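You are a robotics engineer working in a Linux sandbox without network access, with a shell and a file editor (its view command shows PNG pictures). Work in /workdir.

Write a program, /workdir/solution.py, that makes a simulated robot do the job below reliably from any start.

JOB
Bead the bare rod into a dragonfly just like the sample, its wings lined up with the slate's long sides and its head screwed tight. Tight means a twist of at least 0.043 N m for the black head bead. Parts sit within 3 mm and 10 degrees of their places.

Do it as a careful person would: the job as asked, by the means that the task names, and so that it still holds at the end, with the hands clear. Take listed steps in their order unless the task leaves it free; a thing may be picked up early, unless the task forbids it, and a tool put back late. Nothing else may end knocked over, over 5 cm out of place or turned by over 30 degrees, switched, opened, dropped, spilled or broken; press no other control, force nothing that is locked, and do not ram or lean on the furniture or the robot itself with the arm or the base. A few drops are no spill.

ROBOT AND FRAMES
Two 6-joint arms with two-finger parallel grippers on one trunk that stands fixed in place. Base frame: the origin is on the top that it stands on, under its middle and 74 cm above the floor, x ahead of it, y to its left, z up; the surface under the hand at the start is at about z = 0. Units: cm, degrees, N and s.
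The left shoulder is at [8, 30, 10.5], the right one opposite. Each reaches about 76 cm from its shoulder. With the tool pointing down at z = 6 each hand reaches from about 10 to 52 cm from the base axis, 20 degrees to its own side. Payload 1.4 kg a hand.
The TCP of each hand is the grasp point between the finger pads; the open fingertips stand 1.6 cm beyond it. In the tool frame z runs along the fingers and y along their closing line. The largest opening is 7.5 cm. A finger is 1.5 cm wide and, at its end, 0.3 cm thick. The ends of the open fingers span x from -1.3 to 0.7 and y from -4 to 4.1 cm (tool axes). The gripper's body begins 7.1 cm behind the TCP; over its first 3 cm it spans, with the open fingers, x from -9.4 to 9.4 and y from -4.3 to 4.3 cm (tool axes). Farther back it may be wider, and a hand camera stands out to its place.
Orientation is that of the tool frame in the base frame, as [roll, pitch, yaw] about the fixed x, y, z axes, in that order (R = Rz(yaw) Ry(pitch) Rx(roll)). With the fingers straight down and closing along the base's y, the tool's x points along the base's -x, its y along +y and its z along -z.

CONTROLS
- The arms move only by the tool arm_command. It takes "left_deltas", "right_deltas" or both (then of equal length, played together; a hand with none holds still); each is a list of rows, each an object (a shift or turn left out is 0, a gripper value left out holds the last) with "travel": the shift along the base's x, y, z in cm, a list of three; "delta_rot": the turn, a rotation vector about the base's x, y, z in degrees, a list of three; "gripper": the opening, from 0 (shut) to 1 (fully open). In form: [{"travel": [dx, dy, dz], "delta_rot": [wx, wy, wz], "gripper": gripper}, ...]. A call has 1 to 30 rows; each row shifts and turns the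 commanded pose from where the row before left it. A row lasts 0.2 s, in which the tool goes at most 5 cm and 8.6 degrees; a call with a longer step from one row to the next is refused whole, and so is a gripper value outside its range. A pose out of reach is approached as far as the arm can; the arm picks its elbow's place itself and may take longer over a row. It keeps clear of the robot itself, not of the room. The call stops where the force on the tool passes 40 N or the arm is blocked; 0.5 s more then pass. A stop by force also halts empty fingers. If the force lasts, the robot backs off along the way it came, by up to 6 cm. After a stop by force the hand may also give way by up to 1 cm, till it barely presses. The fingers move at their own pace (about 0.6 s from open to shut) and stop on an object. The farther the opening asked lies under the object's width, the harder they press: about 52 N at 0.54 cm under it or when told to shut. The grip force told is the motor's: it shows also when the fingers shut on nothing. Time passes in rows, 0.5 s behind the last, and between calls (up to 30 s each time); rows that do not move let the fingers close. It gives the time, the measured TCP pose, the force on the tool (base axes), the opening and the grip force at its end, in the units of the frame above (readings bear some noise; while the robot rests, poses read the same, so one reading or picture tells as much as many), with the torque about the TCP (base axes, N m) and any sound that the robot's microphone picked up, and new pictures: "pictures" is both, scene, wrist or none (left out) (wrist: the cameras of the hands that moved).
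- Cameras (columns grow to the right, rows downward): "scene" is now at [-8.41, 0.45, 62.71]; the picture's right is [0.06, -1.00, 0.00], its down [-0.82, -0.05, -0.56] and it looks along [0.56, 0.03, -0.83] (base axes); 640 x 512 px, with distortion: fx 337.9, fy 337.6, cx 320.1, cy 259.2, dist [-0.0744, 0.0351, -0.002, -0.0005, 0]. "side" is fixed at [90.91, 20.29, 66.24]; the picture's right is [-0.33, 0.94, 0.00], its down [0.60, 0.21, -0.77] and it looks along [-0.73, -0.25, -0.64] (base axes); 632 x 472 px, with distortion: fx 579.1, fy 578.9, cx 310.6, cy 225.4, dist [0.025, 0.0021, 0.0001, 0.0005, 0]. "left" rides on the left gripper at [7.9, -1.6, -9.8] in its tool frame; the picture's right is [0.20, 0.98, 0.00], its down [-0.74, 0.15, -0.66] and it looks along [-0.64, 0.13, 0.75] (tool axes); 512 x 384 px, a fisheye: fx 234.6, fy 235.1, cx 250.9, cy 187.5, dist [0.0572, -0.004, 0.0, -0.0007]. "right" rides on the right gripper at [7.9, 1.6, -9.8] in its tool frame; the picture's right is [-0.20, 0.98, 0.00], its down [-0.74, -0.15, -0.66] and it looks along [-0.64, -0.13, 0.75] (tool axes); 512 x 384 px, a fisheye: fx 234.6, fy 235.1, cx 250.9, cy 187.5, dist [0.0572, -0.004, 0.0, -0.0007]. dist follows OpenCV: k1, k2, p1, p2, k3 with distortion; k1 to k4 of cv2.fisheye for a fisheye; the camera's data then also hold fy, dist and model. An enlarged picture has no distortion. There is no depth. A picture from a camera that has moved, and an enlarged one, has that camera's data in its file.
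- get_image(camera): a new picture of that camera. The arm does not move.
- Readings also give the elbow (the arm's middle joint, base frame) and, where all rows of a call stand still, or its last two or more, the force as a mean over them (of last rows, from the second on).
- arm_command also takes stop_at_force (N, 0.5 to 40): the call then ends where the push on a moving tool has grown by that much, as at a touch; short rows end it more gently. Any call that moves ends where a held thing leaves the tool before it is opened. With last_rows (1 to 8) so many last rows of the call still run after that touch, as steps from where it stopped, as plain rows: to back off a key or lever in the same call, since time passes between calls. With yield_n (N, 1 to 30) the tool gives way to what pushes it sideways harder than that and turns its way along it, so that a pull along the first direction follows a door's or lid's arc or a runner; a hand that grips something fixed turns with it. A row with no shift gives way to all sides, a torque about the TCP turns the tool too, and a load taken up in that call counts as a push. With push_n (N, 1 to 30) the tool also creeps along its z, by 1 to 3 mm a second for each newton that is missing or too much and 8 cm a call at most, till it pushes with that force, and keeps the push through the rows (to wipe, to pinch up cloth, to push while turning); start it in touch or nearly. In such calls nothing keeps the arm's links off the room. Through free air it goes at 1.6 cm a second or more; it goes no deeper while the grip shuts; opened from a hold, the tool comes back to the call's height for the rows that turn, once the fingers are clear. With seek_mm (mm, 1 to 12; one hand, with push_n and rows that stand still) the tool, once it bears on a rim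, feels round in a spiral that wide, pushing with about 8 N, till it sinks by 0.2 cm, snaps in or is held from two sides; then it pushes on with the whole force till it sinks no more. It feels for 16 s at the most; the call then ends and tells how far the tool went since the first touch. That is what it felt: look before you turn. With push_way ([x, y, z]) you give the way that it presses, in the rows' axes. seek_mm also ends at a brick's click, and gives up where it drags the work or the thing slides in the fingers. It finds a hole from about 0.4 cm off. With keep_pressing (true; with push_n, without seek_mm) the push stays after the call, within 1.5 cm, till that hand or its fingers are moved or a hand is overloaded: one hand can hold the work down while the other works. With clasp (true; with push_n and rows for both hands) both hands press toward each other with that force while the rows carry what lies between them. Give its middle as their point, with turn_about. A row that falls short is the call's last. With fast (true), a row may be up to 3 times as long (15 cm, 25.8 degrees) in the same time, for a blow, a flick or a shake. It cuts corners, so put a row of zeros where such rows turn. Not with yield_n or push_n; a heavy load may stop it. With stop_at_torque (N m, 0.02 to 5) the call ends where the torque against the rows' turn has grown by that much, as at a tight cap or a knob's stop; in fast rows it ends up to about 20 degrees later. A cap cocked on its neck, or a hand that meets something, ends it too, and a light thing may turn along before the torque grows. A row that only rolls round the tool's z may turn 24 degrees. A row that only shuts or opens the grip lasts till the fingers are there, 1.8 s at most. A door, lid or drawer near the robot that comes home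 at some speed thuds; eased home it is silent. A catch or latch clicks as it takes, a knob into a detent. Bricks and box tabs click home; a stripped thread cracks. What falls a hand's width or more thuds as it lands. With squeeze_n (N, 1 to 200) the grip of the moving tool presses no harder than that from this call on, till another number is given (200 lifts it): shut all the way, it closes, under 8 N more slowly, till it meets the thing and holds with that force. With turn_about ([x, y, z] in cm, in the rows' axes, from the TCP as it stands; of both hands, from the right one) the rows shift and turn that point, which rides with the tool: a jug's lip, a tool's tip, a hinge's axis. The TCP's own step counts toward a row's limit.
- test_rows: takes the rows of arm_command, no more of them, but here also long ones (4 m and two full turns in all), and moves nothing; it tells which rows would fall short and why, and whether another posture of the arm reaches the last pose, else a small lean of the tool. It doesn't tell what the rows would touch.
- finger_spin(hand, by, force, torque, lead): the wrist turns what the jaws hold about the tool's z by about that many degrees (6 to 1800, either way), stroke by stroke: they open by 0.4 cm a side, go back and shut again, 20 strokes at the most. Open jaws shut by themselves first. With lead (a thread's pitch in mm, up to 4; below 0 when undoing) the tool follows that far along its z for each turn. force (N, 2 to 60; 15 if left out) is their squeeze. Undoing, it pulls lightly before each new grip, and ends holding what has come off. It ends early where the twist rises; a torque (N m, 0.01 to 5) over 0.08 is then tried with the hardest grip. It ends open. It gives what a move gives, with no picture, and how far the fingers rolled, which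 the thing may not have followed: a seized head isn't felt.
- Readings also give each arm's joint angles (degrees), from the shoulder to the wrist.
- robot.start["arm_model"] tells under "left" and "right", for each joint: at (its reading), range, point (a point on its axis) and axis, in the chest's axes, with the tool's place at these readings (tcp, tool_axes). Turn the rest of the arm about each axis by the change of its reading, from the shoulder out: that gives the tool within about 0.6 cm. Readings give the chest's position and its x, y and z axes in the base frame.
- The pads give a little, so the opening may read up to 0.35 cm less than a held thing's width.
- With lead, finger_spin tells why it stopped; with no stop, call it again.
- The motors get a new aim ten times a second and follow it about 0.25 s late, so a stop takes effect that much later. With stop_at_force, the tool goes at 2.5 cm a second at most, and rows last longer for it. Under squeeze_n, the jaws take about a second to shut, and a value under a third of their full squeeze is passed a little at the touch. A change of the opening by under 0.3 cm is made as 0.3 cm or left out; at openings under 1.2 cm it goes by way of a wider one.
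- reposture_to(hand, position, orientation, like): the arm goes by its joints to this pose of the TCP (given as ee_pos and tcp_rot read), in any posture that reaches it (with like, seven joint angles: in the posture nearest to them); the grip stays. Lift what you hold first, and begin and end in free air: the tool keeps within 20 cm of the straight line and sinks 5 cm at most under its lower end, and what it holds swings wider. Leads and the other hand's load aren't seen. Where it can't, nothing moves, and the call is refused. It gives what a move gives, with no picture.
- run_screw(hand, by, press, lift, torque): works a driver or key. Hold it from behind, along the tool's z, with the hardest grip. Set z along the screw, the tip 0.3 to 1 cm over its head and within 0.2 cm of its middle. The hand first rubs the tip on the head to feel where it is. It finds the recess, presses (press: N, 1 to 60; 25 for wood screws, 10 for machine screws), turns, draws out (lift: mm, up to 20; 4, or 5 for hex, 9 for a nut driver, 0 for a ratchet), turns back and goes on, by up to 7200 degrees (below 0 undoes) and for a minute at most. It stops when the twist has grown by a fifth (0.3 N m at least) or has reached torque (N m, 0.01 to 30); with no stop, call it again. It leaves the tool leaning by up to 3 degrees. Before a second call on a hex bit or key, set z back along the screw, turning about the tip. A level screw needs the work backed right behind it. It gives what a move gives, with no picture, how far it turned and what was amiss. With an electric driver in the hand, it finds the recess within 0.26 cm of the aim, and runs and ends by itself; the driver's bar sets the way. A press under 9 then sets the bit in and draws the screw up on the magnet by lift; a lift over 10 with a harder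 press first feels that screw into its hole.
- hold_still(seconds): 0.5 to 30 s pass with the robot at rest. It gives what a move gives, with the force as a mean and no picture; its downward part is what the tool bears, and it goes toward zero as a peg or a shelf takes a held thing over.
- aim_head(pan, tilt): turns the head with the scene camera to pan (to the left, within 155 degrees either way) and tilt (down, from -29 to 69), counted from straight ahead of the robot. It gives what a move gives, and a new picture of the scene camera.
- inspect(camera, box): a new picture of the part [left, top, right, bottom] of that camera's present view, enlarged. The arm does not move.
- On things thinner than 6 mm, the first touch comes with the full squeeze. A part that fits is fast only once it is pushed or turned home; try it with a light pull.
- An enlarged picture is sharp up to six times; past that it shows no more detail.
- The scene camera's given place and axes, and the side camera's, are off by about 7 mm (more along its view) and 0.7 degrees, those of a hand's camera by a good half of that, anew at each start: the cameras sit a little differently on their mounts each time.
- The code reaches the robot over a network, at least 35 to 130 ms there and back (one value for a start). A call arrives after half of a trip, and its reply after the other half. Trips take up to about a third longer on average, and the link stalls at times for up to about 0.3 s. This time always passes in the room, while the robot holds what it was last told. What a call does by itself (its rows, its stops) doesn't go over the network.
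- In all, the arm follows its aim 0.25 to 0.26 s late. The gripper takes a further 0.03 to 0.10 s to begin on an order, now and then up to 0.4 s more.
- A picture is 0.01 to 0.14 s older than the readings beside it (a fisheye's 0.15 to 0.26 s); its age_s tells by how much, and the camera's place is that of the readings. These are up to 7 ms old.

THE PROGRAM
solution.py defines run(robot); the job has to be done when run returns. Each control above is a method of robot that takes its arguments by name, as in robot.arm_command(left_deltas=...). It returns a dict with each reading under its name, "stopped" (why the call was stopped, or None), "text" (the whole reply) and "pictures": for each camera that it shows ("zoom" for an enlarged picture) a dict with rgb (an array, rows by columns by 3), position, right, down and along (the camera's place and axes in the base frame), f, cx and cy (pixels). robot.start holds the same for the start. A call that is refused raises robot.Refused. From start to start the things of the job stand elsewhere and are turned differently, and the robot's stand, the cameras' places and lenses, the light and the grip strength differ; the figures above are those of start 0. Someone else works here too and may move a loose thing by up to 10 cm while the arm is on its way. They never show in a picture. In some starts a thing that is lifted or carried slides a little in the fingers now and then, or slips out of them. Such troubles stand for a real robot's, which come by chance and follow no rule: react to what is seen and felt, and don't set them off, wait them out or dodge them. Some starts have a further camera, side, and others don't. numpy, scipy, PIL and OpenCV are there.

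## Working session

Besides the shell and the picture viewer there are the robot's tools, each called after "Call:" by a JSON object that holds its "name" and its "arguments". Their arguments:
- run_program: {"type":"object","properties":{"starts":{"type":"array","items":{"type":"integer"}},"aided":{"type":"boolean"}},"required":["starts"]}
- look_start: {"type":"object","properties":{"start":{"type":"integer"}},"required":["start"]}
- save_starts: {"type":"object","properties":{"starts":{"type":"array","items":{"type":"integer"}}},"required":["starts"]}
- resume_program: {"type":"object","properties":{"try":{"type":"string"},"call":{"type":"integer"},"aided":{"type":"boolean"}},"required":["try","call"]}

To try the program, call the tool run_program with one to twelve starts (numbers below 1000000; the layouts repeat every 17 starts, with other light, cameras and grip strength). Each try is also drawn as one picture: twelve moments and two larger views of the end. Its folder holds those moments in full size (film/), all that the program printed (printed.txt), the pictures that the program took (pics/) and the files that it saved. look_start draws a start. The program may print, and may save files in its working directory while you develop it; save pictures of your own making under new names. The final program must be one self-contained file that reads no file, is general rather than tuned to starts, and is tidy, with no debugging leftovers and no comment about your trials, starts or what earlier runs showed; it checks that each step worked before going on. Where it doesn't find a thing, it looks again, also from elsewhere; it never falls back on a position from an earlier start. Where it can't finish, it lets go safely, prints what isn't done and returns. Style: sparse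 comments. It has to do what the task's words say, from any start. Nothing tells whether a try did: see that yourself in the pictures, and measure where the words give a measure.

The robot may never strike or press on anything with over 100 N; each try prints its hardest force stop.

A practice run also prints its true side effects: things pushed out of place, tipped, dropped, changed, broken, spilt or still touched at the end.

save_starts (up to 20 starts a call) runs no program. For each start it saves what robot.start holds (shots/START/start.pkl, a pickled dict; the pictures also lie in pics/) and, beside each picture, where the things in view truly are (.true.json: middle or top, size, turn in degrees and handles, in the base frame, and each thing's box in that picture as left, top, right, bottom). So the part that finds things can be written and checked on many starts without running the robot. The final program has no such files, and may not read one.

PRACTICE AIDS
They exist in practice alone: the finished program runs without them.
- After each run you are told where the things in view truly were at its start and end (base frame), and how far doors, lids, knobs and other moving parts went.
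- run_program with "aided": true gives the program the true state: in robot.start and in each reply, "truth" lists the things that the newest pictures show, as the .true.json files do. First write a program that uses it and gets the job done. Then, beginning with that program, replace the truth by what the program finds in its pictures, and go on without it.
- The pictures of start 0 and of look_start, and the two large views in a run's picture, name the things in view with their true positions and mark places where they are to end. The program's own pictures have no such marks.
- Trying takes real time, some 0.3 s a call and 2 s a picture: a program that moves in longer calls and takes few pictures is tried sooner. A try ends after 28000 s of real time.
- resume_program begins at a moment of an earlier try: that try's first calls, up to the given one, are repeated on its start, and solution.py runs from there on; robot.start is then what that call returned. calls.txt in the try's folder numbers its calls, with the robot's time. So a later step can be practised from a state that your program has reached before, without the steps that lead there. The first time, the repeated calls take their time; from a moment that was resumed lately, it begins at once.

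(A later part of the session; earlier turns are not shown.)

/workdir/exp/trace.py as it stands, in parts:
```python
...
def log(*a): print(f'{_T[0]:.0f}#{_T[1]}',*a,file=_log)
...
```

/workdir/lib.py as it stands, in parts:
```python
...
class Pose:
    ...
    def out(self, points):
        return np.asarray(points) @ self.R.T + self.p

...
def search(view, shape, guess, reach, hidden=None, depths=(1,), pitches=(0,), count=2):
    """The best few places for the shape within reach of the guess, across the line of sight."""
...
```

```bash
cd /workdir; cat exp/trace.py; wc runs/028_start*/log.txt; grep -n -i "screw\|stroke\|hold_\|HEARD\|press_down\|Setback" runs/028_start39/log.txt | cut -c1-260 | head -90
```

```text
import sys,os,pickle,time,functools
sys.path.insert(0,'/workdir')
import dbg
from PIL import Image
os.makedirs('dbg',exist_ok=True)
_n=[0];_T=[0,0];_log=open('log.txt','w',buffering=1);_truth={};_B=[None]
def log(*a): print(f'{_T[0]:.0f}#{_T[1]}',*a,file=_log)
def _fmt(x):
    if isinstance(x,Arm):return x.name[0].upper()
    if isinstance(x,Shape):return x.name
    if isinstance(x,Pose):return f'{x.p}z{x.R[:,2]}x{bearing(x.R[:,0]):.0f}'
    if isinstance(x,Part):return f'{x.shape.name}{_fmt(x.pose)}s{x.score:.2f}'
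    if isinstance(x,Grasp):return f'G({x.cost:.1f} {x.arm.name[0]} {x.part.shape.name} az{bearing(x.pose.R[:,1])-90:.0f} t{np.degrees(np.arctan2(-x.pose.R[2,0],-x.pose.R[2,2])):.0f} sl{90-angle(x.pose.R[:,1],Z):.0f} w{x.opening:.1f})'
    if isinstance(x,(Bench,View)):return ''
    if isinstance(x,dict):return _fmt(list(x.items()))
    if isinstance(x,float):return f'{x:.2f}'
    if isinstance(x,(tuple,list)):return ' '.join(map(_fmt,x))
    return str(x)
def _trace(name,after=None):
    f=globals().get(name)
    if not f:return
    def g(*a,**k):
        try:r=f(*a,**k)
        except Setback as e: log(name,_fmt(a),'!!',e);raise
        log(name,_fmt(a),'->',_fmt(r),after(*a) if after else '');return r
    globals()[name]=g
def _pic(name):
    f=globals()[name]
    def g(view,shape,guess,*a):
        pose,score=f(view,shape,guess,*a)
        if getattr(view,'call',None):
            _n[0]+=1;hidden=a[3] if len(a)>3 else None;gp=getattr(guess,'p',guess)
            im=dbg.draw(view,[view.pixels(outline(view,shape,pose,hidden)[0]),view.pixels(gp)],f'#{view.call} {sys._getframe(1).f_code.co_name} {shape.name} {score:.2f} d{norm(pose.p-view.pose.p):.1f}\n{pose.p-gp} {pose.R[:,2]}',flip=view.pose.R[2,1]>0,size=400)
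            Image.fromarray(im).save(f'dbg/{view.call:04d}_{_n[0]:03d}_{shape.name}.jpg',quality=88)
            pickle.dump((name,view.call,(view.pose.p,view.pose.R),shape.name+'*'*(bool(shape.blades) and shape.whole is shape),shape.height,(gp,getattr(guess,'R',None)),a[:3],getattr(hidden,'args',None),(pose.p,pose.R),score,sys._getframe(1).f_code.co_name),open('fits.pkl','ab'))
        return pose,score
    globals()[name]=g
_pic('locate');_pic('identify')
_enl=enlarge
def enlarge(*a):
    v=_enl(*a);v.call=_T[1]
    if sys._getframe(1).f_code.co_name!='mosaic':pickle.dump((cv2.imencode('.jpg',(v.rgb[...,::-1]*255+.5).astype(np.uint8),[1,95,cv2.IMWRITE_JPEG_SAMPLING_FACTOR,cv2.IMWRITE_JPEG_SAMPLING_FACTOR_444])[1],v.f,v.centre,v.pose.p,v.pose.R,_truth.get('t')),open(f'dbg/raw{v.call}.pkl','wb'))
    return v
_cov=Arm.cover
def _cover(self,m,c):
    h=_cov(self,m,c);h.args=(self.tool.p,self.tool.R,self.width,m,c);return h
Arm.cover=_cover
def _true(*names): return 'TRUE '+' | '.join(f"{t['name'].split()[0]} {t['centre']} y{t['yaw']} t{t['tilt']}" for t in _truth.get('t',[]) if any(n in t['name'] for n in names)) if _truth else ''
for _f in 'choose_grasp set_down touch_down slide_on'.split():_trace(_f)
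_trace('examine',lambda a,p:_true(p.shape.name))
_trace('close_in',lambda a,s,t,w:f'corner {a.tool.out(CORNER)} miss {a.tool.out(CORNER)-w.out(CORNER)-t.p} err {a.errors.round(1)}')
_trace('look_at_load',lambda a:f'{_fmt(a.load)} w{a.width}')
_trace('find_tip',lambda b,a:a.rod_offset)
_trace('measure_gap',lambda b,a:f'ax{(a.tool@a.load.pose).R[:2,2]} '+_true(a.load.shape.name,'stand'))
_trace('shows_threaded',lambda b,a:_true(b.order[b.done].name,'stand','wing'))
def _save(bench):
    class P(pickle.Pickler):
        def persistent_id(s,o):
            if isinstance(o,_Robot):return 'robot'
            if isinstance(o,np.ndarray) and o.size>1e5:return 'None'
            if isinstance(o,type) and globals().get(o.__name__) is o and o.__name__ in('Bench','Arm','Pose','Part','Chain','View','Shape'):return o.__name__
            if isinstance(o,Shape) and SHAPES.get(o.name) is o:return 'SHAPES["%s"]'%o.name
            if o is PIN or o is POST:return o.name.upper()
    P(open(f'ck_{_T[1]}.pkl','wb')).dump(bench);log('SAVED',bench.done)
def _load(f,robot):
    class U(pickle.Unpickler):
        def persistent_load(s,i):return eval(i,globals(),{'robot':robot})
    _B[0]=U(open(f,'rb')).load();_T[1]=int(f.split('_')[-1][:-4]);return _B[0]
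_trace('add_part',lambda b,w:_save(b))
def _meth(cls,name,after):
    f=getattr(cls,name)
    def g(self,*a,**k):
        r=f(self,*a,**k);log(name,_fmt(a),'->',_fmt(r),after(self));return r
    setattr(cls,name,g)
_meth(Screwing,'stroke',lambda s:f'{s.middles[-1]} tw{s.twist:.2f} f{s.bench.other(s.arm).force} '+_true('head','stand','wing'))
_trace('get_acquainted',lambda b:str([(''.join(s.name[:2] for s in o),round(f,2)) for o,f in b.readings])+str([a.errors for a in b.arms]))
_sk=Arm.sink
def _sink(s,d,b=0):
    z=s.tool.out(CORNER)[2];_sk(s,d,b);log('sink',s.name[0],f'{d:.2f} b{b:.2f} got {z-s.tool.out(CORNER)[2]:.2f} r{s.distance_of(s.tool.p):.0f}',sys._getframe(1).f_code.co_name)
Arm.sink=_sink
_trace('comb');_trace('hold_slate',lambda b,a,p:f'{b.stand.into(a.tool.out(CORNER))} {a.force}');_trace('wing_errors',lambda b:_fmt(b.stand)+_true('wing','stand'))
_trace('screw_tight',lambda b:_save(b))
_pl=Arm.play;_P=[0]
def _play(self,P,*a,**k):
    _P[0]=np.array(P);a0=self.aim.copy()
    try:return _pl(self,P,*a,**k)
    finally:print(f'{_T[0]:.0f}#{_T[1]}',self.name[0],'/'.join(sys._getframe(i).f_code.co_name for i in(3,2,1)),'q',self.q,'q-aim',(self.q-self.aim).round(1),'c',self.tool.out(CORNER),'w',self.width,'f',self.force.round(),'dm',(self.told.p-self.nominal.pose(self.q).p).round(2),file=_mv)
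_mv=open('moves.txt','w',buffering=1);np.set_printoptions(linewidth=200)
Arm.play=_play
_mo=mosaic
def mosaic(*a):
    v=_mo(*a);pickle.dump((cv2.imencode('.jpg',(v.rgb[...,::-1]*255+.5).astype(np.uint8),[1,95,cv2.IMWRITE_JPEG_SAMPLING_FACTOR,cv2.IMWRITE_JPEG_SAMPLING_FACTOR_444])[1],v.f,v.centre,v.pose.p,v.pose.R,_truth.get('t')),open(f'dbg/raw{_T[1]}.pkl','wb'));return v
_sv=Bench.survey
def _survey(self):
    _B[0]=self;_sv(self);log('survey',_fmt(self.board),_fmt(self.stand),[s.name[:2] for s in self.order],' '.join(f'{p.shape.name}{p.pose.p.round(1)}t{angle(p.pose.R[:,2],Z):.0f}s{p.score:.1f}' for p in self.parts))
Bench.survey=_survey
class _Robot:
    def __init__(s,r):s.r=r;s.start=r.start;s.Refused=r.Refused
    def __getattr__(s,n):
        def f(**k):
            r=getattr(s.r,n)(**k);_T[1]+=1;_T[0]=r.get('time_s',_T[0])
            if r.get('truth') and r.get('pictures'):_truth['t']=r['truth']
            for l in r['text'].split('\n'):
                if 'leant' in l or 'slid' in l or 'slip' in l or 'touch' in l:log('TEXT',l[:150])
            if 'heard:' in r['text']:log('HEARD',r['text'].partition('heard:')[2].partition('\n')[0][:80])
            if 'out of reach' in r['text']:log('REACH',[l for l in r['text'].split('\n') if 'reach' in l],[r.get(h+'_joint angles') for h in('left','right')],_P[0].round().tolist())
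            if r.get('stopped'):log('STOP',r['stopped'][:120],[(r.get(h+'_joint angles'),r.get(h+'_elbow'),r.get(h+'_wrist_force')) for h in('left','right')],_P[0].round().tolist()[:14])
            return r
        return f
_run=run
def run(robot):
    _run(_Robot(robot));log('end');print('time',_T,'done',_B[0].done)
   381   7739  44325 runs/028_start35/log.txt
   214   3820  23091 runs/028_start36/log.txt
   233   3744  22319 runs/028_start37/log.txt
   311   7062  40373 runs/028_start39/log.txt
   345   7531  42445 runs/028_start41/log.txt
   423   8588  48513 runs/028_start43/log.txt
   344   6781  39510 runs/028_start44/log.txt
   375   8184  47839 runs/028_start45/log.txt
   202   3207  19365 runs/028_start47/log.txt
   334   7598  43236 runs/028_start48/log.txt
   146   2205  14048 runs/028_start49/log.txt
   167   2793  16826 runs/028_start50/log.txt
  3475  69252 401890 total
17:106#60 HEARD  thud
34:171#94 HEARD  thud
55:237#133 HEARD  thud
72:288#167 HEARD  thud
215:845#463 hold_slate  L [41.15 -1.7   4.11]z[ 0.59 -0.58 -0.56]x-164 -> None [ 1.75  1.17 -0.02] [0.6 0.8 4.7]
216:885#480 stroke 3 90 -> 90.06 -5.42 [41.8  -5.3  18.65] tw0.04 f[0.6 0.8 4.7] TRUE slate [42.5, -5.5, 9.5] y180.0 t0 | pink [42.5, -5.5, 12.4] y3.0 t0 | white [42.5, -5.5, 16.2] y179.0 t0 | black [42.5, -5.5, 18.8] y-13.0 t0
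217:899#485 stroke 3 90 -> 90.63 -7.75 [41.85 -5.27 18.61] tw0.05 f[0.6 0.8 4.7] TRUE slate [42.5, -5.5, 9.5] y180.0 t0 | pink [42.5, -5.5, 12.4] y3.0 t0 | white [42.5, -5.5, 16.2] y179.0 t0 | black [42.5, -5.5, 18.8] y-102.0 t0
218:918#491 stroke 3 90 -> 90.71 -3.89 [41.8  -5.32 18.58] tw0.01 f[0.6 0.8 4.7] TRUE slate [42.5, -5.5, 9.5] y180.0 t0 | pink [42.5, -5.5, 12.4] y3.0 t0 | white [42.5, -5.5, 16.2] y179.0 t0 | black [42.5, -5.5, 18.8] y172.0 t0
219:941#498 stroke 3 90 -> 90.73 6.36 [41.86 -5.27 18.54] tw0.03 f[0.6 0.8 4.7] TRUE slate [42.5, -5.5, 9.5] y180.0 t0 | pink [42.5, -5.5, 12.4] y3.0 t0 | white [42.5, -5.5, 16.2] y179.0 t0 | black [42.5, -5.5, 18.8] y82.0 t0
220:960#504 stroke 3 90 -> 90.69 -4.57 [41.82 -5.31 18.56] tw0.03 f[0.6 0.8 4.7] TRUE slate [42.5, -5.5, 9.5] y180.0 t0 | pink [42.5, -5.5, 12.4] y3.0 t0 | white [42.5, -5.5, 16.2] y179.0 t0 | black [42.5, -5.5, 18.8] y-6.0 t0
221:975#509 stroke 3 90 -> 90.84 6.87 [41.85 -5.2  18.53] tw0.03 f[0.6 0.8 4.7] TRUE slate [42.5, -5.5, 9.5] y180.0 t0 | pink [42.5, -5.5, 12.4] y2.0 t0 | white [42.5, -5.5, 16.2] y179.0 t0 | black [42.5, -5.5, 18.7] y-96.0 t0
222:989#514 stroke 3 90 -> 91.23 -5.90 [41.81 -5.33 18.53] tw0.03 f[0.6 0.8 4.7] TRUE slate [42.5, -5.5, 9.5] y180.0 t0 | pink [42.5, -5.5, 12.4] y2.0 t0 | white [42.5, -5.5, 16.2] y179.0 t0 | black [42.5, -5.5, 18.7] y175.0 t0
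223:1003#519 stroke 3 90 -> 91.43 -7.23 [41.86 -5.3  18.53] tw0.06 f[0.6 0.8 4.7] TRUE slate [42.5, -5.5, 9.5] y180.0 t0 | pink [42.5, -5.5, 12.4] y2.0 t0 | white [42.5, -5.5, 16.2] y179.0 t0 | black [42.5, -5.5, 18.7] y86.0 t0
224:1018#524 stroke 3 90 -> 90.48 5.46 [41.82 -5.35 18.51] tw0.01 f[0.6 0.8 4.7] TRUE slate [42.5, -5.5, 9.5] y180.0 t0 | pink [42.5, -5.5, 12.4] y2.0 t0 | white [42.5, -5.5, 16.2] y179.0 t0 | black [42.5, -5.5, 18.7] y-6.0 t0
225:1032#529 stroke 3 90 -> 90.68 -8.01 [41.86 -5.31 18.47] tw0.05 f[0.6 0.8 4.7] TRUE slate [42.5, -5.5, 9.5] y180.0 t0 | pink [42.5, -5.5, 12.4] y2.0 t0 | white [42.5, -5.5, 16.2] y179.0 t0 | black [42.5, -5.5, 18.7] y-96.0 t0
226:1046#534 stroke 3 90 -> 90.61 -6.09 [41.8  -5.36 18.48] tw0.04 f[0.6 0.8 4.7] TRUE slate [42.5, -5.5, 9.5] y180.0 t0 | pink [42.5, -5.5, 12.4] y2.0 t0 | white [42.5, -5.5, 16.2] y179.0 t0 | black [42.5, -5.5, 18.7] y175.0 t0
227:1061#539 stroke 3 90 -> 90.89 7.89 [41.85 -5.31 18.46] tw0.00 f[0.6 0.8 4.7] TRUE slate [42.5, -5.5, 9.5] y180.0 t0 | pink [42.5, -5.5, 12.4] y2.0 t0 | white [42.5, -5.5, 16.2] y179.0 t0 | black [42.5, -5.5, 18.6] y86.0 t0
228:1075#544 stroke 3 90 -> 90.72 -7.49 [41.83 -5.37 18.41] tw0.03 f[0.6 0.8 4.7] TRUE slate [42.5, -5.5, 9.5] y180.0 t0 | pink [42.5, -5.5, 12.4] y2.0 t0 | white [42.5, -5.5, 16.2] y179.0 t0 | black [42.5, -5.5, 18.6] y-4.0 t0
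229:1090#549 stroke 3 90 -> 89.68 -6.78 [41.81 -5.33 18.45] tw0.03 f[0.6 0.8 4.7] TRUE slate [42.5, -5.5, 9.5] y180.0 t0 | pink [42.5, -5.5, 12.4] y2.0 t0 | white [42.5, -5.5, 16.2] y179.0 t0 | black [42.5, -5.5, 18.6] y-93.0 t0
230:1104#554 stroke 3 90 -> 90.09 6.82 [41.84 -5.34 18.37] tw0.04 f[0.6 0.8 4.7] TRUE slate [42.5, -5.5, 9.5] y180.0 t0 | pink [42.5, -5.5, 12.4] y2.0 t0 | white [42.5, -5.5, 16.2] y179.0 t0 | black [42.5, -5.5, 18.6] y177.0 t0
231:1118#559 stroke 3 90 -> 90.35 -2.72 [41.83 -5.27 18.35] tw0.05 f[0.6 0.8 4.7] TRUE slate [42.5, -5.5, 9.5] y180.0 t0 | pink [42.5, -5.5, 12.4] y2.0 t0 | white [42.5, -5.5, 16.2] y179.0 t0 | black [42.5, -5.5, 18.6] y92.0 t0
232:1133#564 stroke 3 90 -> 90.75 7.20 [41.83 -5.37 18.35] tw-0.01 f[0.6 0.8 4.7] TRUE slate [42.5, -5.5, 9.5] y180.0 t0 | pink [42.5, -5.5, 12.4] y2.0 t0 | white [42.5, -5.5, 16.2] y179.0 t0 | black [42.5, -5.5, 18.6] y1.0 t0
233:1147#569 stroke 3 90 -> 90.49 -1.25 [41.87 -5.3  18.33] tw0.03 f[0.6 0.8 4.7] TRUE slate [42.5, -5.5, 9.5] y180.0 t0 | pink [42.5, -5.5, 12.4] y2.0 t0 | white [42.5, -5.5, 16.2] y179.0 t0 | black [42.5, -5.5, 18.5] y-81.0 t0
234:1161#574 stroke 3 90 -> 90.49 -4.90 [41.79 -5.26 18.31] tw0.04 f[0.6 0.8 4.7] TRUE slate [42.5, -5.5, 9.5] y180.0 t0 | pink [42.5, -5.5, 12.4] y2.0 t0 | white [42.5, -5.5, 16.2] y179.0 t0 | black [42.5, -5.5, 18.5] y-170.0 t0
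235:1175#579 stroke 3 90 -> 91.37 -7.28 [41.82 -5.28 18.3 ] tw0.01 f[0.6 0.8 4.7] TRUE slate [42.5, -5.5, 9.5] y180.0 t0 | pink [42.5, -5.5, 12.4] y2.0 t0 | white [42.5, -5.5, 16.2] y179.0 t0 | black [42.5, -5.5, 18.5] y103.0 t0
236:1189#584 stroke 3 90 -> 91.14 -6.49 [41.85 -5.32 18.26] tw0.00 f[0.6 0.8 4.7] TRUE slate [42.5, -5.5, 9.5] y180.0 t0 | pink [42.5, -5.5, 12.4] y2.0 t0 | white [42.5, -5.5, 16.2] y179.0 t0 | black [42.5, -5.5, 18.5] y14.0 t0
237:1203#589 stroke 3 90 -> 90.69 7.58 [41.86 -5.29 18.25] tw0.03 f[0.6 0.8 4.7] TRUE slate [42.5, -5.5, 9.5] y180.0 t0 | pink [42.5, -5.5, 12.4] y2.0 t0 | white [42.5, -5.5, 16.2] y179.0 t0 | black [42.5, -5.5, 18.5] y-76.0 t0
238:1218#594 stroke 3 90 -> 90.64 -6.20 [41.82 -5.28 18.22] tw0.04 f[0.6 0.8 4.7] TRUE slate [42.5, -5.5, 9.5] y180.0 t0 | pink [42.5, -5.5, 12.4] y2.0 t0 | white [42.5, -5.5, 16.2] y179.0 t0 | black [42.5, -5.5, 18.4] y-165.0 t0
239:1232#599 stroke 3 90 -> 90.57 -4.42 [41.84 -5.28 18.23] tw0.06 f[0.6 0.8 4.7] TRUE slate [42.5, -5.5, 9.5] y180.0 t0 | pink [42.5, -5.5, 12.4] y2.0 t0 | white [42.5, -5.5, 16.2] y179.0 t0 | black [42.5, -5.5, 18.4] y125.0 t0
240:1251#605 stroke 3 90 -> 90.83 7.99 [41.76 -5.31 18.23] tw0.00 f[0.6 0.8 4.7] TRUE slate [42.5, -5.5, 9.5] y180.0 t0 | pink [42.5, -5.5, 12.4] y2.0 t0 | white [42.5, -5.5, 16.2] y179.0 t0 | black [42.5, -5.5, 18.4] y116.0 t0
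241:1265#610 stroke 3 90 -> 90.20 -1.66 [41.86 -5.32 18.24] tw0.01 f[0.6 0.8 4.7] TRUE slate [42.5, -5.5, 9.5] y180.0 t0 | pink [42.5, -5.5, 12.4] y2.0 t0 | white [42.5, -5.5, 16.2] y179.0 t0 | black [42.5, -5.5, 18.4] y116.0 t0
242:1284#616 stroke 3 90 -> 90.69 0.96 [41.77 -5.36 18.28] tw0.02 f[0.6 0.8 4.7] TRUE slate [42.5, -5.5, 9.5] y180.0 t0 | pink [42.5, -5.5, 12.4] y2.0 t0 | white [42.5, -5.5, 16.2] y179.0 t0 | black [42.5, -5.5, 18.4] y116.0 t0
243:1303#622 stroke 3 90 -> 89.63 0.53 [41.75 -5.31 18.28] tw0.08 f[0.6 0.8 4.7] TRUE slate [42.5, -5.5, 9.5] y180.0 t0 | pink [42.5, -5.5, 12.4] y2.0 t0 | white [42.5, -5.5, 16.2] y179.0 t0 | black [42.5, -5.5, 18.4] y116.0 t0
244:1322#628 stroke 3 90 -> 91.54 -0.21 [41.77 -5.32 18.25] tw0.07 f[0.6 0.8 4.7] TRUE slate [42.5, -5.5, 9.5] y180.0 t0 | pink [42.5, -5.5, 12.4] y2.0 t0 | white [42.5, -5.5, 16.2] y179.0 t0 | black [42.5, -5.5, 18.4] y116.0 t0
245:1333#633 stroke 4 40 -> 40.67 -0.41 [41.79 -5.35 18.22] tw0.05 f[0.6 0.8 4.7] TRUE slate [42.5, -5.5, 9.5] y180.0 t0 | pink [42.5, -5.5, 12.4] y2.0 t0 | white [42.5, -5.5, 16.2] y179.0 t0 | black [42.5, -5.5, 18.4] y116.0 t0
246:1348#639 stroke 4 40 -> 40.59 0.27 [41.82 -5.35 18.24] tw-0.03 f[0.6 0.8 4.7] TRUE slate [42.5, -5.5, 9.5] y180.0 t0 | pink [42.5, -5.5, 12.4] y2.0 t0 | white [42.5, -5.5, 16.2] y179.0 t0 | black [42.5, -5.5, 18.4] y116.0 t0
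247:1358#644 stroke 6 40 -> 40.02 -0.05 [41.8  -5.38 18.25] tw0.00 f[0.6 0.8 4.7] TRUE slate [42.5, -5.5, 9.5] y180.0 t0 | pink [42.5, -5.5, 12.4] y2.0 t0 | white [42.5, -5.5, 16.2] y179.0 t0 | black [42.5, -5.5, 18.4] y116.0 t0
248:1370#649 stroke 6 40 -> 39.22 -0.58 [41.8  -5.36 18.29] tw0.00 f[0.6 0.8 4.7] TRUE slate [42.5, -5.5, 9.5] y180.0 t0 | pink [42.5, -5.5, 12.4] y2.0 t0 | white [42.5, -5.5, 16.2] y179.0 t0 | black [42.5, -5.5, 18.4] y116.0 t0
249:1380#654 stroke 8 40 -> 38.84 -0.47 [41.84 -5.34 18.24] tw0.09 f[0.6 0.8 4.7] TRUE slate [42.5, -5.5, 9.5] y180.0 t0 | pink [42.5, -5.5, 12.4] y2.0 t0 | white [42.5, -5.5, 16.2] y179.0 t0 | black [42.5, -5.5, 18.4] y116.0 t0
250:1396#660 stroke 8 40 -> 39.65 -0.19 [41.83 -5.33 18.26] tw0.04 f[0.6 0.8 4.7] TRUE slate [42.5, -5.5, 9.5] y180.0 t0 | pink [42.5, -5.5, 12.4] y2.0 t0 | white [42.5, -5.5, 16.2] y179.0 t0 | black [42.5, -5.5, 18.4] y116.0 t0
251:1406#665 stroke 12 40 -> 39.51 1.44 [41.8  -5.39 18.25] tw0.13 f[0.6 0.8 4.7] TRUE slate [42.5, -5.5, 9.5] y180.0 t0 | pink [42.5, -5.5, 12.4] y2.0 t0 | white [42.5, -5.5, 16.2] y179.0 t0 | black [42.5, -5.5, 18.4] y116.0 t0
252:1421#671 stroke 16 40 -> 38.93 0.27 [41.8  -5.32 18.25] tw0.16 f[0.6 0.8 4.7] TRUE slate [42.5, -5.5, 9.5] y180.0 t0 | pink [42.5, -5.5, 12.4] y2.0 t0 | white [42.5, -5.5, 16.2] y179.0 t0 | black [42.5, -5.5, 18.4] y116.0 t0
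253:1440#678 stroke 24 40 -> 40.05 -2.11 [41.87 -5.32 18.25] tw0.11 f[0.6 0.8 4.7] TRUE slate [42.5, -5.5, 9.5] y180.0 t0 | pink [42.5, -5.5, 12.4] y2.0 t0 | white [42.5, -5.5, 16.2] y179.0 t0 | black [42.5, -5.5, 18.4] y116.0 t0
254:1454#684 stroke 36 40 -> 38.45 2.83 [41.8  -4.91 18.26] tw0.37 f[0.6 0.8 4.7] TRUE slate [42.5, -5.2, 9.5] y148.0 t0 | pink [42.5, -5.2, 12.4] y-28.0 t0 | white [42.5, -5.2, 16.2] y150.0 t0 | black [42.5, -5.2, 18.4] y84.0 t0
255:1472#691 stroke 50 40 -> 37.67 -4.64 [41.35 -4.44 18.28] tw0.22 f[0.6 0.8 4.7] TRUE slate [42.1, -4.6, 9.5] y111.0 t0 | pink [42.1, -4.6, 12.4] y-57.0 t0 | white [42.1, -4.6, 16.2] y123.0 t0 | black [42.1, -4.6, 18.4] y47.0 t0
257:1477#693 screw_tight  -> None None
260:1520#718 hold_slate  L [43.91 -2.47  4.11]z[ 0.01 -0.83 -0.56]x151 -> None [ 1.46  2.98 -0.2 ] [0.7 0.4 6.9]
261:1556#734 stroke 3 90 -> 89.41 -0.27 [41.2  -4.46 18.25] tw0.05 f[0.7 0.4 6.9] TRUE slate [41.9, -4.6, 9.5] y112.0 t0 | pink [41.9, -4.6, 12.4] y-56.0 t0 | white [41.9, -4.6, 16.2] y124.0 t0 | black [41.9, -4.6, 18.4] y48.0 t0
262:1579#741 stroke 3 90 -> 90.04 -0.25 [41.2  -4.52 18.24] tw0.04 f[0.7 0.4 6.9] TRUE slate [41.9, -4.6, 9.5] y112.0 t0 | pink [41.9, -4.6, 12.4] y-56.0 t0 | white [41.9, -4.6, 16.2] y124.0 t0 | black [41.9, -4.6, 18.4] y48.0 t0
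263:1602#748 stroke 3 90 -> 89.84 0.57 [41.21 -4.47 18.24] tw0.08 f[0.7 0.4 6.9] TRUE slate [41.9, -4.6, 9.5] y112.0 t0 | pink [41.9, -4.6, 12.4] y-56.0 t0 | white [41.9, -4.6, 16.2] y124.0 t0 | black [41.9, -4.6, 18.4] y48.0 t0
264:1617#754 stroke 4 40 -> 39.69 -0.28 [41.21 -4.51 18.24] tw0.08 f[0.7 0.4 6.9] TRUE slate [41.9, -4.6, 9.5] y112.0 t0 | pink [41.9, -4.6, 12.4] y-56.0 t0 | white [41.9, -4.6, 16.2] y124.0 t0 | black [41.9, -4.6, 18.4] y48.0 t0
265:1636#761 stroke 4 40 -> 40.64 0.34 [41.13 -4.42 18.25] tw0.01 f[0.7 0.4 6.9] TRUE slate [41.9, -4.6, 9.5] y112.0 t0 | pink [41.9, -4.6, 12.4] y-56.0 t0 | white [41.9, -4.6, 16.2] y124.0 t0 | black [41.9, -4.6, 18.4] y48.0 t0
266:1647#766 stroke 6 40 -> 40.33 -0.41 [41.21 -4.5  18.24] tw0.08 f[0.7 0.4 6.9] TRUE slate [41.9, -4.6, 9.5] y112.0 t0 | pink [41.9, -4.6, 12.4] y-56.0 t0 | white [41.9, -4.6, 16.2] y124.0 t0 | black [41.9, -4.6, 18.4] y48.0 t0
267:1657#771 stroke 6 40 -> 38.87 -0.23 [41.17 -4.46 18.26] tw0.07 f[0.7 0.4 6.9] TRUE slate [41.9, -4.6, 9.5] y112.0 t0 | pink [41.9, -4.6, 12.4] y-56.0 t0 | white [41.9, -4.6, 16.2] y124.0 t0 | black [41.9, -4.6, 18.4] y48.0 t0
268:1676#778 stroke 8 40 -> 40.11 0.03 [41.2  -4.47 18.23] tw0.03 f[0.7 0.4 6.9] TRUE slate [41.9, -4.6, 9.5] y112.0 t0 | pink [41.9, -4.6, 12.4] y-56.0 t0 | white [41.9, -4.6, 16.2] y124.0 t0 | black [41.9, -4.6, 18.4] y48.0 t0
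269:1691#784 stroke 8 40 -> 39.38 0.34 [41.16 -4.46 18.26] tw0.07 f[0.7 0.4 6.9] TRUE slate [41.9, -4.6, 9.5] y112.0 t0 | pink [41.9, -4.6, 12.4] y-56.0 t0 | white [41.9, -4.6, 16.2] y124.0 t0 | black [41.9, -4.6, 18.4] y48.0 t0
270:1710#791 stroke 12 40 -> 39.74 -0.46 [41.21 -4.5  18.24] tw0.10 f[0.7 0.4 6.9] TRUE slate [41.9, -4.6, 9.5] y112.0 t0 | pink [41.9, -4.6, 12.4] y-57.0 t0 | white [41.9, -4.6, 16.2] y123.0 t0 | black [41.9, -4.6, 18.4] y48.0 t0
271:1721#796 stroke 16 40 -> 39.30 0.06 [41.19 -4.49 18.25] tw0.13 f[0.7 0.4 6.9] TRUE slate [41.9, -4.6, 9.5] y112.0 t0 | pink [41.9, -4.6, 12.4] y-57.0 t0 | white [41.9, -4.6, 16.2] y123.0 t0 | black [41.9, -4.6, 18.4] y48.0 t0
272:1735#802 stroke 24 40 -> 38.75 -0.18 [41.21 -4.44 18.23] tw0.19 f[0.7 0.4 6.9] TRUE slate [41.9, -4.6, 9.5] y112.0 t0 | pink [41.9, -4.6, 12.4] y-57.0 t0 | white [41.9, -4.6, 16.2] y123.0 t0 | black [41.9, -4.6, 18.4] y48.0 t0
273:1754#809 stroke 36 40 -> 39.16 0.76 [41.36 -3.98 18.26] tw0.23 f[0.7 0.4 6.9] TRUE slate [42.1, -4.2, 9.5] y79.0 t0 | pink [42.1, -4.2, 12.4] y-86.0 t0 | white [42.1, -4.2, 16.2] y94.0 t0 | black [42.1, -4.2, 18.4] y15.0 t0
274:1772#816 stroke 50 40 -> 37.00 -2.51 [41.09 -2.81 18.26] tw0.45 f[0.7 0.4 6.9] TRUE slate [41.8, -3.0, 9.5] y44.0 t0 | pink [41.8, -3.0, 12.4] y-117.0 t0 | white [41.8, -3.0, 16.2] y63.0 t0 | black [41.8, -3.0, 18.4] y-20.0 t0
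276:1777#818 screw_tight  -> None None
279:1816#842 hold_slate  L [37.23  0.17  4.11]z[ 0.83  0.03 -0.56]x-117 -> None [-0.48  0.35 -0.04] [-1.1  1.1  7.3]
281:1851#859 stroke 4 40 -> 40.40 -0.78 [40.56 -2.06 18.27] tw0.11 f[-1.1  1.1  7.3] TRUE slate [41.3, -2.2, 9.5] y47.0 t0 | pink [41.3, -2.2, 12.4] y-117.0 t0 | white [41.2, -2.2, 16.2] y63.0 t0 | black [41.3, -2.2, 18.4] y-17.0 t0
282:1871#866 stroke 4 40 -> 40.16 0.68 [40.59 -2.1  18.28] tw0.10 f[-1.1  1.1  7.3] TRUE slate [41.3, -2.2, 9.5] y47.0 t0 | pink [41.3, -2.2, 12.4] y-117.0 t0 | white [41.3, -2.2, 16.2] y63.0 t0 | black [41.3, -2.2, 18.4] y-17.0 t0
283:1881#871 stroke 6 40 -> 39.40 0.42 [40.66 -2.08 18.25] tw0.07 f[-1.1  1.1  7.3] TRUE slate [41.4, -2.3, 9.5] y48.0 t0 | pink [41.4, -2.2, 12.4] y-117.0 t0 | white [41.3, -2.2, 16.2] y63.0 t0 | black [41.4, -2.3, 18.4] y-16.0 t0
284:1892#876 stroke 6 40 -> 38.99 -0.62 [40.68 -2.1  18.25] tw0.09 f[-1.1  1.1  7.3] TRUE slate [41.4, -2.3, 9.5] y47.0 t0 | pink [41.4, -2.2, 12.4] y-117.0 t0 | white [41.4, -2.2, 16.2] y63.0 t0 | black [41.4, -2.3, 18.4] y-16.0 t0
285:1902#881 stroke 8 40 -> 39.12 0.12 [40.7  -2.18 18.26] tw0.09 f[-1.1  1.1  7.3] TRUE slate [41.4, -2.3, 9.5] y47.0 t0 | pink [41.4, -2.3, 12.4] y-117.0 t0 | white [41.4, -2.2, 16.2] y63.0 t0 | black [41.4, -2.3, 18.4] y-16.0 t0
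286:1912#886 stroke 8 40 -> 38.45 0.16 [40.76 -2.23 18.26] tw0.09 f[-1.1  1.1  7.3] TRUE slate [41.5, -2.3, 9.5] y47.0 t0 | pink [41.5, -2.3, 12.4] y-117.0 t0 | white [41.5, -2.3, 16.2] y63.0 t0 | black [41.5, -2.3, 18.4] y-16.0 t0
287:1922#891 stroke 12 40 -> 39.19 0.03 [40.8  -2.22 18.24] tw0.13 f[-1.1  1.1  7.3] TRUE slate [41.5, -2.3, 9.5] y47.0 t0 | pink [41.5, -2.3, 12.4] y-117.0 t0 | white [41.5, -2.3, 16.2] y63.0 t0 | black [41.5, -2.3, 18.4] y-16.0 t0
288:1932#896 stroke 16 40 -> 39.28 -0.27 [40.81 -2.28 18.25] tw0.12 f[-1.1  1.1  7.3] TRUE slate [41.5, -2.3, 9.5] y47.0 t0 | pink [41.5, -2.3, 12.4] y-117.0 t0 | white [41.5, -2.3, 16.2] y63.0 t0 | black [41.5, -2.3, 18.4] y-16.0 t0
289:1942#901 stroke 24 40 -> 38.90 -2.48 [40.91 -2.4  18.26] tw0.27 f[-1.1  1.1  7.3] TRUE slate [41.6, -2.5, 9.5] y45.0 t0 | pink [41.6, -2.5, 12.4] y-117.0 t0 | white [41.6, -2.5, 16.2] y63.0 t0 | black [41.6, -2.5, 18.4] y-19.0 t0
290:1961#908 stroke 36 40 -> 38.91 -2.94 [40.25 -3.   18.28] tw0.28 f[-1.1  1.1  7.3] TRUE slate [40.9, -3.0, 9.5] y9.0 t0 | pink [41.0, -3.0, 12.4] y163.0 t0 | white [41.0, -3.0, 16.3] y-17.0 t0 | black [40.9, -3.0, 18.4] y-55.0 t0
291:1979#915 stroke 50 40 -> 38.29 -4.50 [40.1  -2.72 18.25] tw0.35 f[-1.1  1.1  7.3] TRUE slate [40.8, -3.0, 9.5] y-28.0 t0 | pink [40.9, -3.0, 12.4] y164.0 t1 | white [40.8, -3.0, 16.3] y-16.0 t1 | black [40.8, -3.0, 18.4] y-92.0 t0
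293:1984#917 screw_tight  -> None None
296:2021#941 hold_slate  L [40.89  0.59  4.11]z[ 0.43 -0.71 -0.56]x-178 -> None [ 2.29  2.17 -0.11] [0.1 0.4 6.4]
297:2053#957 stroke 4 40 -> 40.23 -0.17 [40.15 -2.83 18.27] tw0.08 f[0.1 0.4 6.4] TRUE slate [40.8, -3.0, 9.5] y-28.0 t0 | pink [40.9, -3.0, 12.4] y160.0 t0 | white [40.9, -3.0, 16.2] y-20.0 t0 | black [40.8, -3.0, 18.4] y-92.0 t0
298:2063#962 stroke 4 40 -> 39.68 0.00 [40.15 -2.81 18.26] tw0.06 f[0.1 0.4 6.4] TRUE slate [40.8, -3.0, 9.5] y-28.0 t0 | pink [40.9, -3.0, 12.4] y160.0 t0 | white [40.9, -3.0, 16.2] y-20.0 t0 | black [40.8, -3.0, 18.4] y-92.0 t0
299:2073#967 stroke 6 40 -> 39.47 0.27 [40.13 -2.81 18.23] tw0.04 f[0.1 0.4 6.4] TRUE slate [40.8, -3.0, 9.5] y-28.0 t0 | pink [40.9, -3.0, 12.4] y160.0 t0 | white [40.9, -3.0, 16.2] y-20.0 t0 | black [40.8, -3.0, 18.4] y-92.0 t0
300:2084#972 stroke 6 40 -> 40.40 -0.33 [40.1  -2.79 18.24] tw0.03 f[0.1 0.4 6.4] TRUE slate [40.8, -3.0, 9.5] y-28.0 t0 | pink [40.9, -3.0, 12.4] y160.0 t0 | white [40.9, -3.0, 16.2] y-20.0 t0 | black [40.8, -3.0, 18.4] y-92.0 t0
301:2104#979 stroke 8 40 -> 40.35 0.37 [40.1  -2.86 18.26] tw0.09 f[0.1 0.4 6.4] TRUE slate [40.8, -3.0, 9.5] y-28.0 t0 | pink [40.9, -3.0, 12.4] y160.0 t0 | white [40.9, -3.0, 16.2] y-20.0 t0 | black [40.8, -3.0, 18.4] y-92.0 t0
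302:2118#985 stroke 8 40 -> 40.68 -0.29 [40.14 -2.86 18.25] tw0.07 f[0.1 0.4 6.4] TRUE slate [40.8, -3.0, 9.5] y-28.0 t0 | pink [40.9, -3.0, 12.4] y160.0 t0 | white [40.9, -3.0, 16.2] y-20.0 t0 | black [40.8, -3.0, 18.4] y-92.0 t0
303:2128#990 stroke 12 40 -> 38.78 0.41 [40.11 -2.79 18.27] tw0.13 f[0.1 0.4 6.4] TRUE slate [40.8, -3.0, 9.5] y-28.0 t0 | pink [40.9, -3.0, 12.4] y160.0 t0 | white [40.9, -3.0, 16.2] y-20.0 t0 | black [40.8, -3.0, 18.4] y-92.0 t0
304:2143#996 stroke 16 40 -> 39.76 -0.89 [40.08 -2.79 18.27] tw0.14 f[0.1 0.4 6.4] TRUE slate [40.8, -3.0, 9.5] y-28.0 t0 | pink [40.9, -3.0, 12.4] y160.0 t0 | white [40.9, -3.0, 16.2] y-20.0 t0 | black [40.8, -3.0, 18.4] y-92.0 t0
305:2158#1002 stroke 24 40 -> 39.49 -0.07 [40.18 -2.78 18.23] tw0.27 f[0.1 0.4 6.4] TRUE slate [40.8, -3.0, 9.5] y-28.0 t0 | pink [40.9, -3.0, 12.4] y160.0 t0 | white [40.9, -3.0, 16.2] y-20.0 t0 | black [40.8, -3.0, 18.4] y-92.0 t0
306:2176#1009 stroke 36 40 -> 38.04 -2.10 [40.02 -2.31 18.3 ] tw0.28 f[0.1 0.4 6.4] TRUE slate [40.7, -2.5, 9.5] y-64.0 t0 | pink [40.8, -2.5, 12.4] y127.0 t0 | white [40.8, -2.5, 16.2] y-53.0 t0 | black [40.7, -2.5, 18.4] y-127.0 t0
307:2190#1015 stroke 50 40 -> 37.81 -3.20 [40.   -1.82 18.26] tw0.27 f[0.1 0.4 6.4] TRUE slate [40.7, -2.0, 9.5] y-100.0 t0 | pink [40.7, -2.0, 12.4] y103.0 t0 | white [40.7, -2.0, 16.2] y-77.0 t0 | black [40.7, -2.0, 18.4] y-164.0 t0
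309:2194#1017 screw_tight  -> None None
```

```bash
cd /workdir; cat > an9.py <<'E'
import re,sys
for s in sys.argv[1:]:
    r,n=s.split('_');out=[];print('==',s)
    for l in open(f'runs/{int(r):03d}_start{n}/log.txt'):
        w=l.split()
        if w[1]=='stroke':
            m=re.search(r'slate \[([^\]]*)\] y(\S+) t(\d+)',l);h=re.search(r'black \[([^\]]*)\] y(\S+)',l)
            if m and h:
                rel=(float(h[2])-float(m[2])+180)%360-180
                out.append(f"{w[0].split('#')[0]} q{w[2]} sl{float(w[6]):.0f} rel{rel:.0f} z{h[1].split()[-1]} st{float(m[2]):.0f},{','.join(m[1].split(', ')[:2])}")
        elif w[1] in('hold_slate',):print(l[:170].strip())
        elif w[1]=='screw_tight':
            print(len(out),' | '.join(out[:2]+['...']+out[-18:]));print(l[:100].strip());break
        elif w[1]=='HEARD' and 'thud' not in l:print(l.strip())
E
python an9.py 28_35 28_41 28_43 28_44 28_45 28_48; ls runs/028_start39; cat runs/028_start39/printed.txt | head -40
```

```text
== 28_35
1066#632 hold_slate  R [38.56  1.76  4.24]z[ 0.63  0.39 -0.67]x156 -> None [ 1.83 -0.87 -0.04] [-0.6  0.9  5.8]
37 1103 q3 sl-5 rel-3 z18.8 st0,39.1,5.0 | 1117 q3 sl-6 rel-92 z18.8 st0,39.1,5.0 | ... | 1375 q3 sl-7 rel92 z18.5 st0,39.1,5.0 | 1389 q3 sl7 rel1 z18.5 st0,39.1,5.0 | 1403 q3 sl-7 rel-88 z18.5 st0,39.1,5.0 | 1417 q3 sl8 rel-179 z18.5 st0,39.1,5.0 | 1431 q3 sl1 rel100 z18.4 st0,39.1,5.0 | 1446 q3 sl1 rel86 z18.4 st0,39.1,5.1 | 1468 q3 sl-1 rel86 z18.4 st-1,39.1,5.1 | 1479 q4 sl0 rel86 z18.4 st-1,39.1,5.1 | 1489 q4 sl1 rel86 z18.4 st-1,39.1,5.1 | 1503 q6 sl-1 rel86 z18.4 st-1,39.1,5.1 | 1517 q6 sl1 rel86 z18.4 st-1,39.1,5.1 | 1536 q8 sl-0 rel86 z18.4 st-1,39.1,5.1 | 1546 q8 sl0 rel86 z18.4 st-1,39.1,5.1 | 1556 q12 sl-0 rel86 z18.4 st-1,39.1,5.1 | 1575 q16 sl1 rel85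 z18.4 st-1,39.1,5.1 | 1584 q24 sl-1 rel85 z18.4 st-34,39.7,5.7 | 1602 q36 sl-2 rel85 z18.4 st-70,40.4,6.2 | 1620 q50 sl-6 rel86 z18.4 st-108,41.3,6.7
1625#843 screw_tight  -> None None
== 28_41
926#522 hold_slate  R [35.78  2.64  4.11]z[ 0.68  0.48 -0.56]x154 -> None [ 1.57 -0.96 -0.05] [-0.5  1.8  6. ]
38 960 q3 sl-0 rel56 z18.8 st8,36.1,6.5 | 974 q3 sl-7 rel-32 z18.8 st8,36.1,6.5 | ... | 1273 q3 sl-8 rel69 z18.5 st8,36.1,6.5 | 1287 q3 sl1 rel-13 z18.5 st8,36.1,6.5 | 1302 q3 sl-7 rel-100 z18.4 st8,36.1,6.5 | 1316 q3 sl-4 rel-170 z18.4 st8,36.1,6.5 | 1339 q3 sl-0 rel-170 z18.4 st8,36.1,6.5 | 1353 q3 sl-0 rel-170 z18.4 st8,36.1,6.5 | 1376 q3 sl0 rel-170 z18.4 st8,36.1,6.5 | 1395 q4 sl0 rel-170 z18.4 st8,36.1,6.5 | 1410 q4 sl0 rel-170 z18.4 st8,36.1,6.5 | 1420 q6 sl-1 rel-170 z18.4 st8,36.1,6.5 | 1431 q6 sl1 rel-170 z18.4 st8,36.1,6.5 | 1450 q8 sl-1 rel-170 z18.4 st8,36.1,6.5 | 1460 q8 sl0 rel-170 z18.4 st8,36.1,6.5 | 1470 q12 sl-0 rel-170 z18.4 st8,36.1,6.5 | 1485 q16 sl-0 rel-170 z18.4 st8,36.1,6.5 | 1499 q24 sl-6 rel-170 z18.4 st2,36.2,6.8 | 1518 q36 sl-2 rel-171 z18.4 st-33,36.7,7.4 | 1532 q50 sl-4 rel-170 z18.4 st-70,37.6,7.8
1537#744 screw_tight  -> None None
== 28_43
1018#580 hold_slate  R [37.3   2.67  4.24]z[ 0.62  0.41 -0.67]x157 -> None [ 1.31 -0.96  0.  ] [ 0.2 -0.7  4.5]
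39 1050 q3 sl6 rel30 z18.8 st0,37.5,5.5 | 1065 q3 sl-8 rel-60 z18.8 st0,37.5,5.5 | ... | 1398 q3 sl-7 rel-57 z18.5 st0,37.5,5.5 | 1412 q3 sl5 rel-149 z18.4 st0,37.5,5.5 | 1427 q3 sl-3 rel143 z18.4 st0,37.5,5.5 | 1450 q3 sl7 rel132 z18.4 st0,37.5,5.5 | 1464 q3 sl-1 rel132 z18.4 st0,37.5,5.5 | 1478 q3 sl-0 rel132 z18.4 st0,37.5,5.5 | 1496 q3 sl0 rel132 z18.4 st0,37.5,5.5 | 1506 q4 sl-0 rel132 z18.4 st0,37.5,5.5 | 1521 q4 sl0 rel132 z18.4 st0,37.5,5.5 | 1535 q6 sl-0 rel132 z18.4 st0,37.5,5.5 | 1545 q6 sl-0 rel132 z18.4 st0,37.5,5.5 | 1555 q8 sl-3 rel132 z18.4 st-3,37.5,5.7 | 1574 q8 sl-0 rel132 z18.4 st-3,37.5,5.7 | 1584 q12 sl-0 rel132 z18.4 st-3,37.5,5.7 | 1594 q16 sl-0 rel132 z18.4 st-3,37.5,5.7 | 1604 q24 sl-3 rel133 z18.4 st-7,37.5,5.8 | 1618 q36 sl-5 rel132 z18.4 st-43,38.5,6.4 | 1636 q50 sl-5 rel132 z18.4 st-80,39.3,7.0
1641#808 screw_tight  -> None None
== 28_44
1089#624 hold_slate  R [35.89  2.5   4.24]z[ 0.61  0.42 -0.67]x159 -> None [ 1.68 -0.69 -0.08] [-0.4  0.4  4.9]
40 1121 q3 sl-5 rel137 z18.8 st0,37.5,5.6 | 1135 q3 sl-6 rel49 z18.8 st0,37.5,5.6 | ... | 1461 q3 sl7 rel-41 z18.4 st0,37.5,5.6 | 1475 q3 sl-7 rel-80 z18.4 st0,37.5,5.6 | 1494 q3 sl7 rel-89 z18.4 st0,37.5,5.6 | 1513 q3 sl-2 rel-91 z18.4 st0,37.5,5.6 | 1531 q3 sl-1 rel-91 z18.4 st0,37.5,5.6 | 1545 q3 sl1 rel-92 z18.4 st0,37.5,5.6 | 1564 q3 sl0 rel-92 z18.4 st0,37.5,5.6 | 1578 q4 sl-0 rel-92 z18.4 st0,37.5,5.6 | 1593 q4 sl-0 rel-92 z18.4 st0,37.5,5.6 | 1611 q6 sl-0 rel-91 z18.4 st-1,37.5,5.6 | 1622 q6 sl0 rel-91 z18.4 st-1,37.5,5.6 | 1636 q8 sl-0 rel-91 z18.4 st-1,37.5,5.6 | 1651 q8 sl-0 rel-91 z18.4 st-1,37.5,5.6 | 1660 q12 sl-0 rel-91 z18.4 st-1,37.5,5.6 | 1679 q16 sl1 rel-91 z18.4 st-1,37.5,5.6 | 1689 q24 sl-5 rel-91 z18.4 st-6,37.5,5.8 | 1703 q36 sl-3 rel-91 z18.4 st-42,37.8,6.5 | 1720 q50 sl-5 rel-92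 z18.4 st-78,38.2,7.3
1725#858 screw_tight  -> None None
== 28_45
1104#674 hold_slate  R [42.7   1.56  4.11]z[ 0.73  0.39 -0.56]x147 -> None [ 1.54 -0.99 -0.17] [-0.6  0.2  4.4]
39 1141 q3 sl-6 rel126 z18.8 st2,43.2,4.9 | 1155 q3 sl7 rel34 z18.8 st2,43.2,4.9 | ... | 1495 q3 sl-6 rel56 z18.5 st2,43.2,4.9 | 1510 q3 sl6 rel-36 z18.5 st2,43.2,4.9 | 1524 q3 sl4 rel-114 z18.4 st2,43.2,4.9 | 1543 q3 sl-8 rel-138 z18.4 st2,43.2,4.9 | 1566 q3 sl1 rel-138 z18.4 st2,43.2,4.9 | 1590 q3 sl-0 rel-138 z18.4 st2,43.2,4.9 | 1614 q3 sl-1 rel-138 z18.4 st2,43.2,4.9 | 1628 q4 sl-0 rel-138 z18.4 st2,43.2,4.9 | 1638 q4 sl1 rel-138 z18.4 st2,43.2,4.9 | 1657 q6 sl-0 rel-138 z18.4 st2,43.2,4.9 | 1676 q6 sl0 rel-138 z18.4 st2,43.2,4.9 | 1687 q8 sl-0 rel-138 z18.4 st2,43.2,4.9 | 1701 q8 sl-1 rel-138 z18.4 st2,43.2,4.9 | 1716 q12 sl0 rel-137 z18.4 st1,43.2,4.9 | 1726 q16 sl-0 rel-137 z18.4 st1,43.2,4.9 | 1736 q24 sl-7 rel-138 z18.4 st-23,43.9,5.6 | 1754 q36 sl-3 rel-138 z18.4 st-58,44.9,6.4 | 1773 q50 sl-4 rel-138 z18.4 st-95,45.7,6.9
1777#912 screw_tight  -> None None
== 28_48
928#532 hold_slate  R [36.5   2.78  4.24]z[ 0.61  0.42 -0.67]x158 -> None [ 1.52 -0.54  0.01] [ 0.5 -0.3  4.4]
43 959 q3 sl-6 rel-30 z18.8 st0,37.5,5.5 | 973 q3 sl-6 rel-118 z18.8 st0,37.5,5.5 | ... | 1320 q3 sl-0 rel98 z18.4 st0,37.5,5.5 | 1339 q3 sl0 rel98 z18.4 st0,37.5,5.5 | 1353 q3 sl-2 rel98 z18.4 st0,37.5,5.5 | 1371 q3 sl2 rel98 z18.4 st0,37.5,5.5 | 1390 q3 sl-1 rel98 z18.4 st0,37.5,5.5 | 1409 q3 sl1 rel98 z18.4 st0,37.5,5.5 | 1428 q3 sl-0 rel98 z18.4 st0,37.5,5.5 | 1438 q4 sl-0 rel98 z18.4 st0,37.5,5.5 | 1452 q4 sl0 rel98 z18.4 st0,37.5,5.5 | 1462 q6 sl-0 rel98 z18.4 st0,37.5,5.5 | 1471 q6 sl-0 rel98 z18.4 st0,37.5,5.5 | 1482 q8 sl-0 rel98 z18.4 st0,37.5,5.5 | 1492 q8 sl1 rel98 z18.4 st0,37.5,5.5 | 1501 q12 sl0 rel98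 z18.4 st0,37.5,5.5 | 1511 q16 sl0 rel98 z18.4 st0,37.5,5.5 | 1521 q24 sl-1 rel98 z18.4 st-18,37.6,5.8 | 1539 q36 sl-4 rel98 z18.4 st-54,37.9,6.2 | 1557 q50 sl-5 rel98 z18.4 st-91,38.5,6.5
1562#772 screw_tight  -> None None
calls.txt
ck_1017.pkl
ck_135.pkl
ck_169.pkl
ck_204.pkl
ck_234.pkl
ck_268.pkl
ck_301.pkl
ck_334.pkl
ck_376.pkl
ck_412.pkl
ck_454.pkl
ck_64.pkl
ck_693.pkl
ck_818.pkl
ck_917.pkl
ck_96.pkl
dbg
film
film.png
fits.pkl
log.txt
moves.txt
pics
printed.txt
solution.py
Setback: the stand is not where it was.
Setback: the stand is not where it was.
Setback: the stand is not where it was.
Setback: the stand is not where it was.
time [2207.4, 1021] done 12
```

```bash
cd /workdir; head -5 runs/028_start39/calls.txt | cut -c1-200; sed -n 65,100p runs/028_start39/calls.txt | cut -c1-100; grep -n "" runs/028_start39/moves.txt | awk -F'[ #:]' '$3>=65 && $3<=100 {print $2,$3,$4,$5}'
```

```text
1 0.3 s inspect
2 0.7 s inspect
3 1.0 s inspect
4 1.2 s inspect
5 5.2 s arm_command
65 116.2 s arm_command
66 116.3 s inspect
67 116.7 s inspect
68 119.1 s arm_command
69 119.2 s inspect
70 120.7 s arm_command
71 120.9 s inspect
72 123.2 s arm_command
73 125.4 s arm_command
74 127.5 s arm_command
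75 127.6 s inspect
76 130.7 s arm_command
77 136.3 s arm_command
78 140.3 s arm_command
79 146.0 s arm_command
80 149.8 s arm_command
81 155.3 s arm_command
82 155.5 s inspect
83 155.7 s inspect
84 156.0 s inspect
85 158.2 s arm_command
86 158.3 s inspect
87 158.6 s inspect
88 163.2 s arm_command
89 167.7 s arm_command
90 167.8 s inspect
91 168.1 s inspect
92 169.7 s arm_command
93 169.8 s inspect
94 171.1 s arm_command
95 173.4 s arm_command
96 173.6 s inspect
97 179.2 s arm_command
98 183.5 s arm_command
99 183.6 s inspect
100 183.9 s inspect
116 65 l travel/follow/_play
119 68 l glide/follow/_play
121 70 l _sink/sink/_play
123 72 l pick/grip/_play
125 73 l glide/follow/_play
128 74 l glide/follow/_play
131 76 r travel/follow/_play
136 77 r travel/follow/_play
140 78 l travel/follow/_play
146 79 l travel/follow/_play
150 80 r travel/follow/_play
155 81 l travel/follow/_play
158 85 l glide/follow/_play
163 88 l thread/settle/_play
168 89 l thread/settle/_play
170 92 l _sink/sink/_play
171 94 l let_go/grip/_play
173 95 l glide/follow/_play
179 97 l travel/follow/_play
184 98 r travel/follow/_play
```

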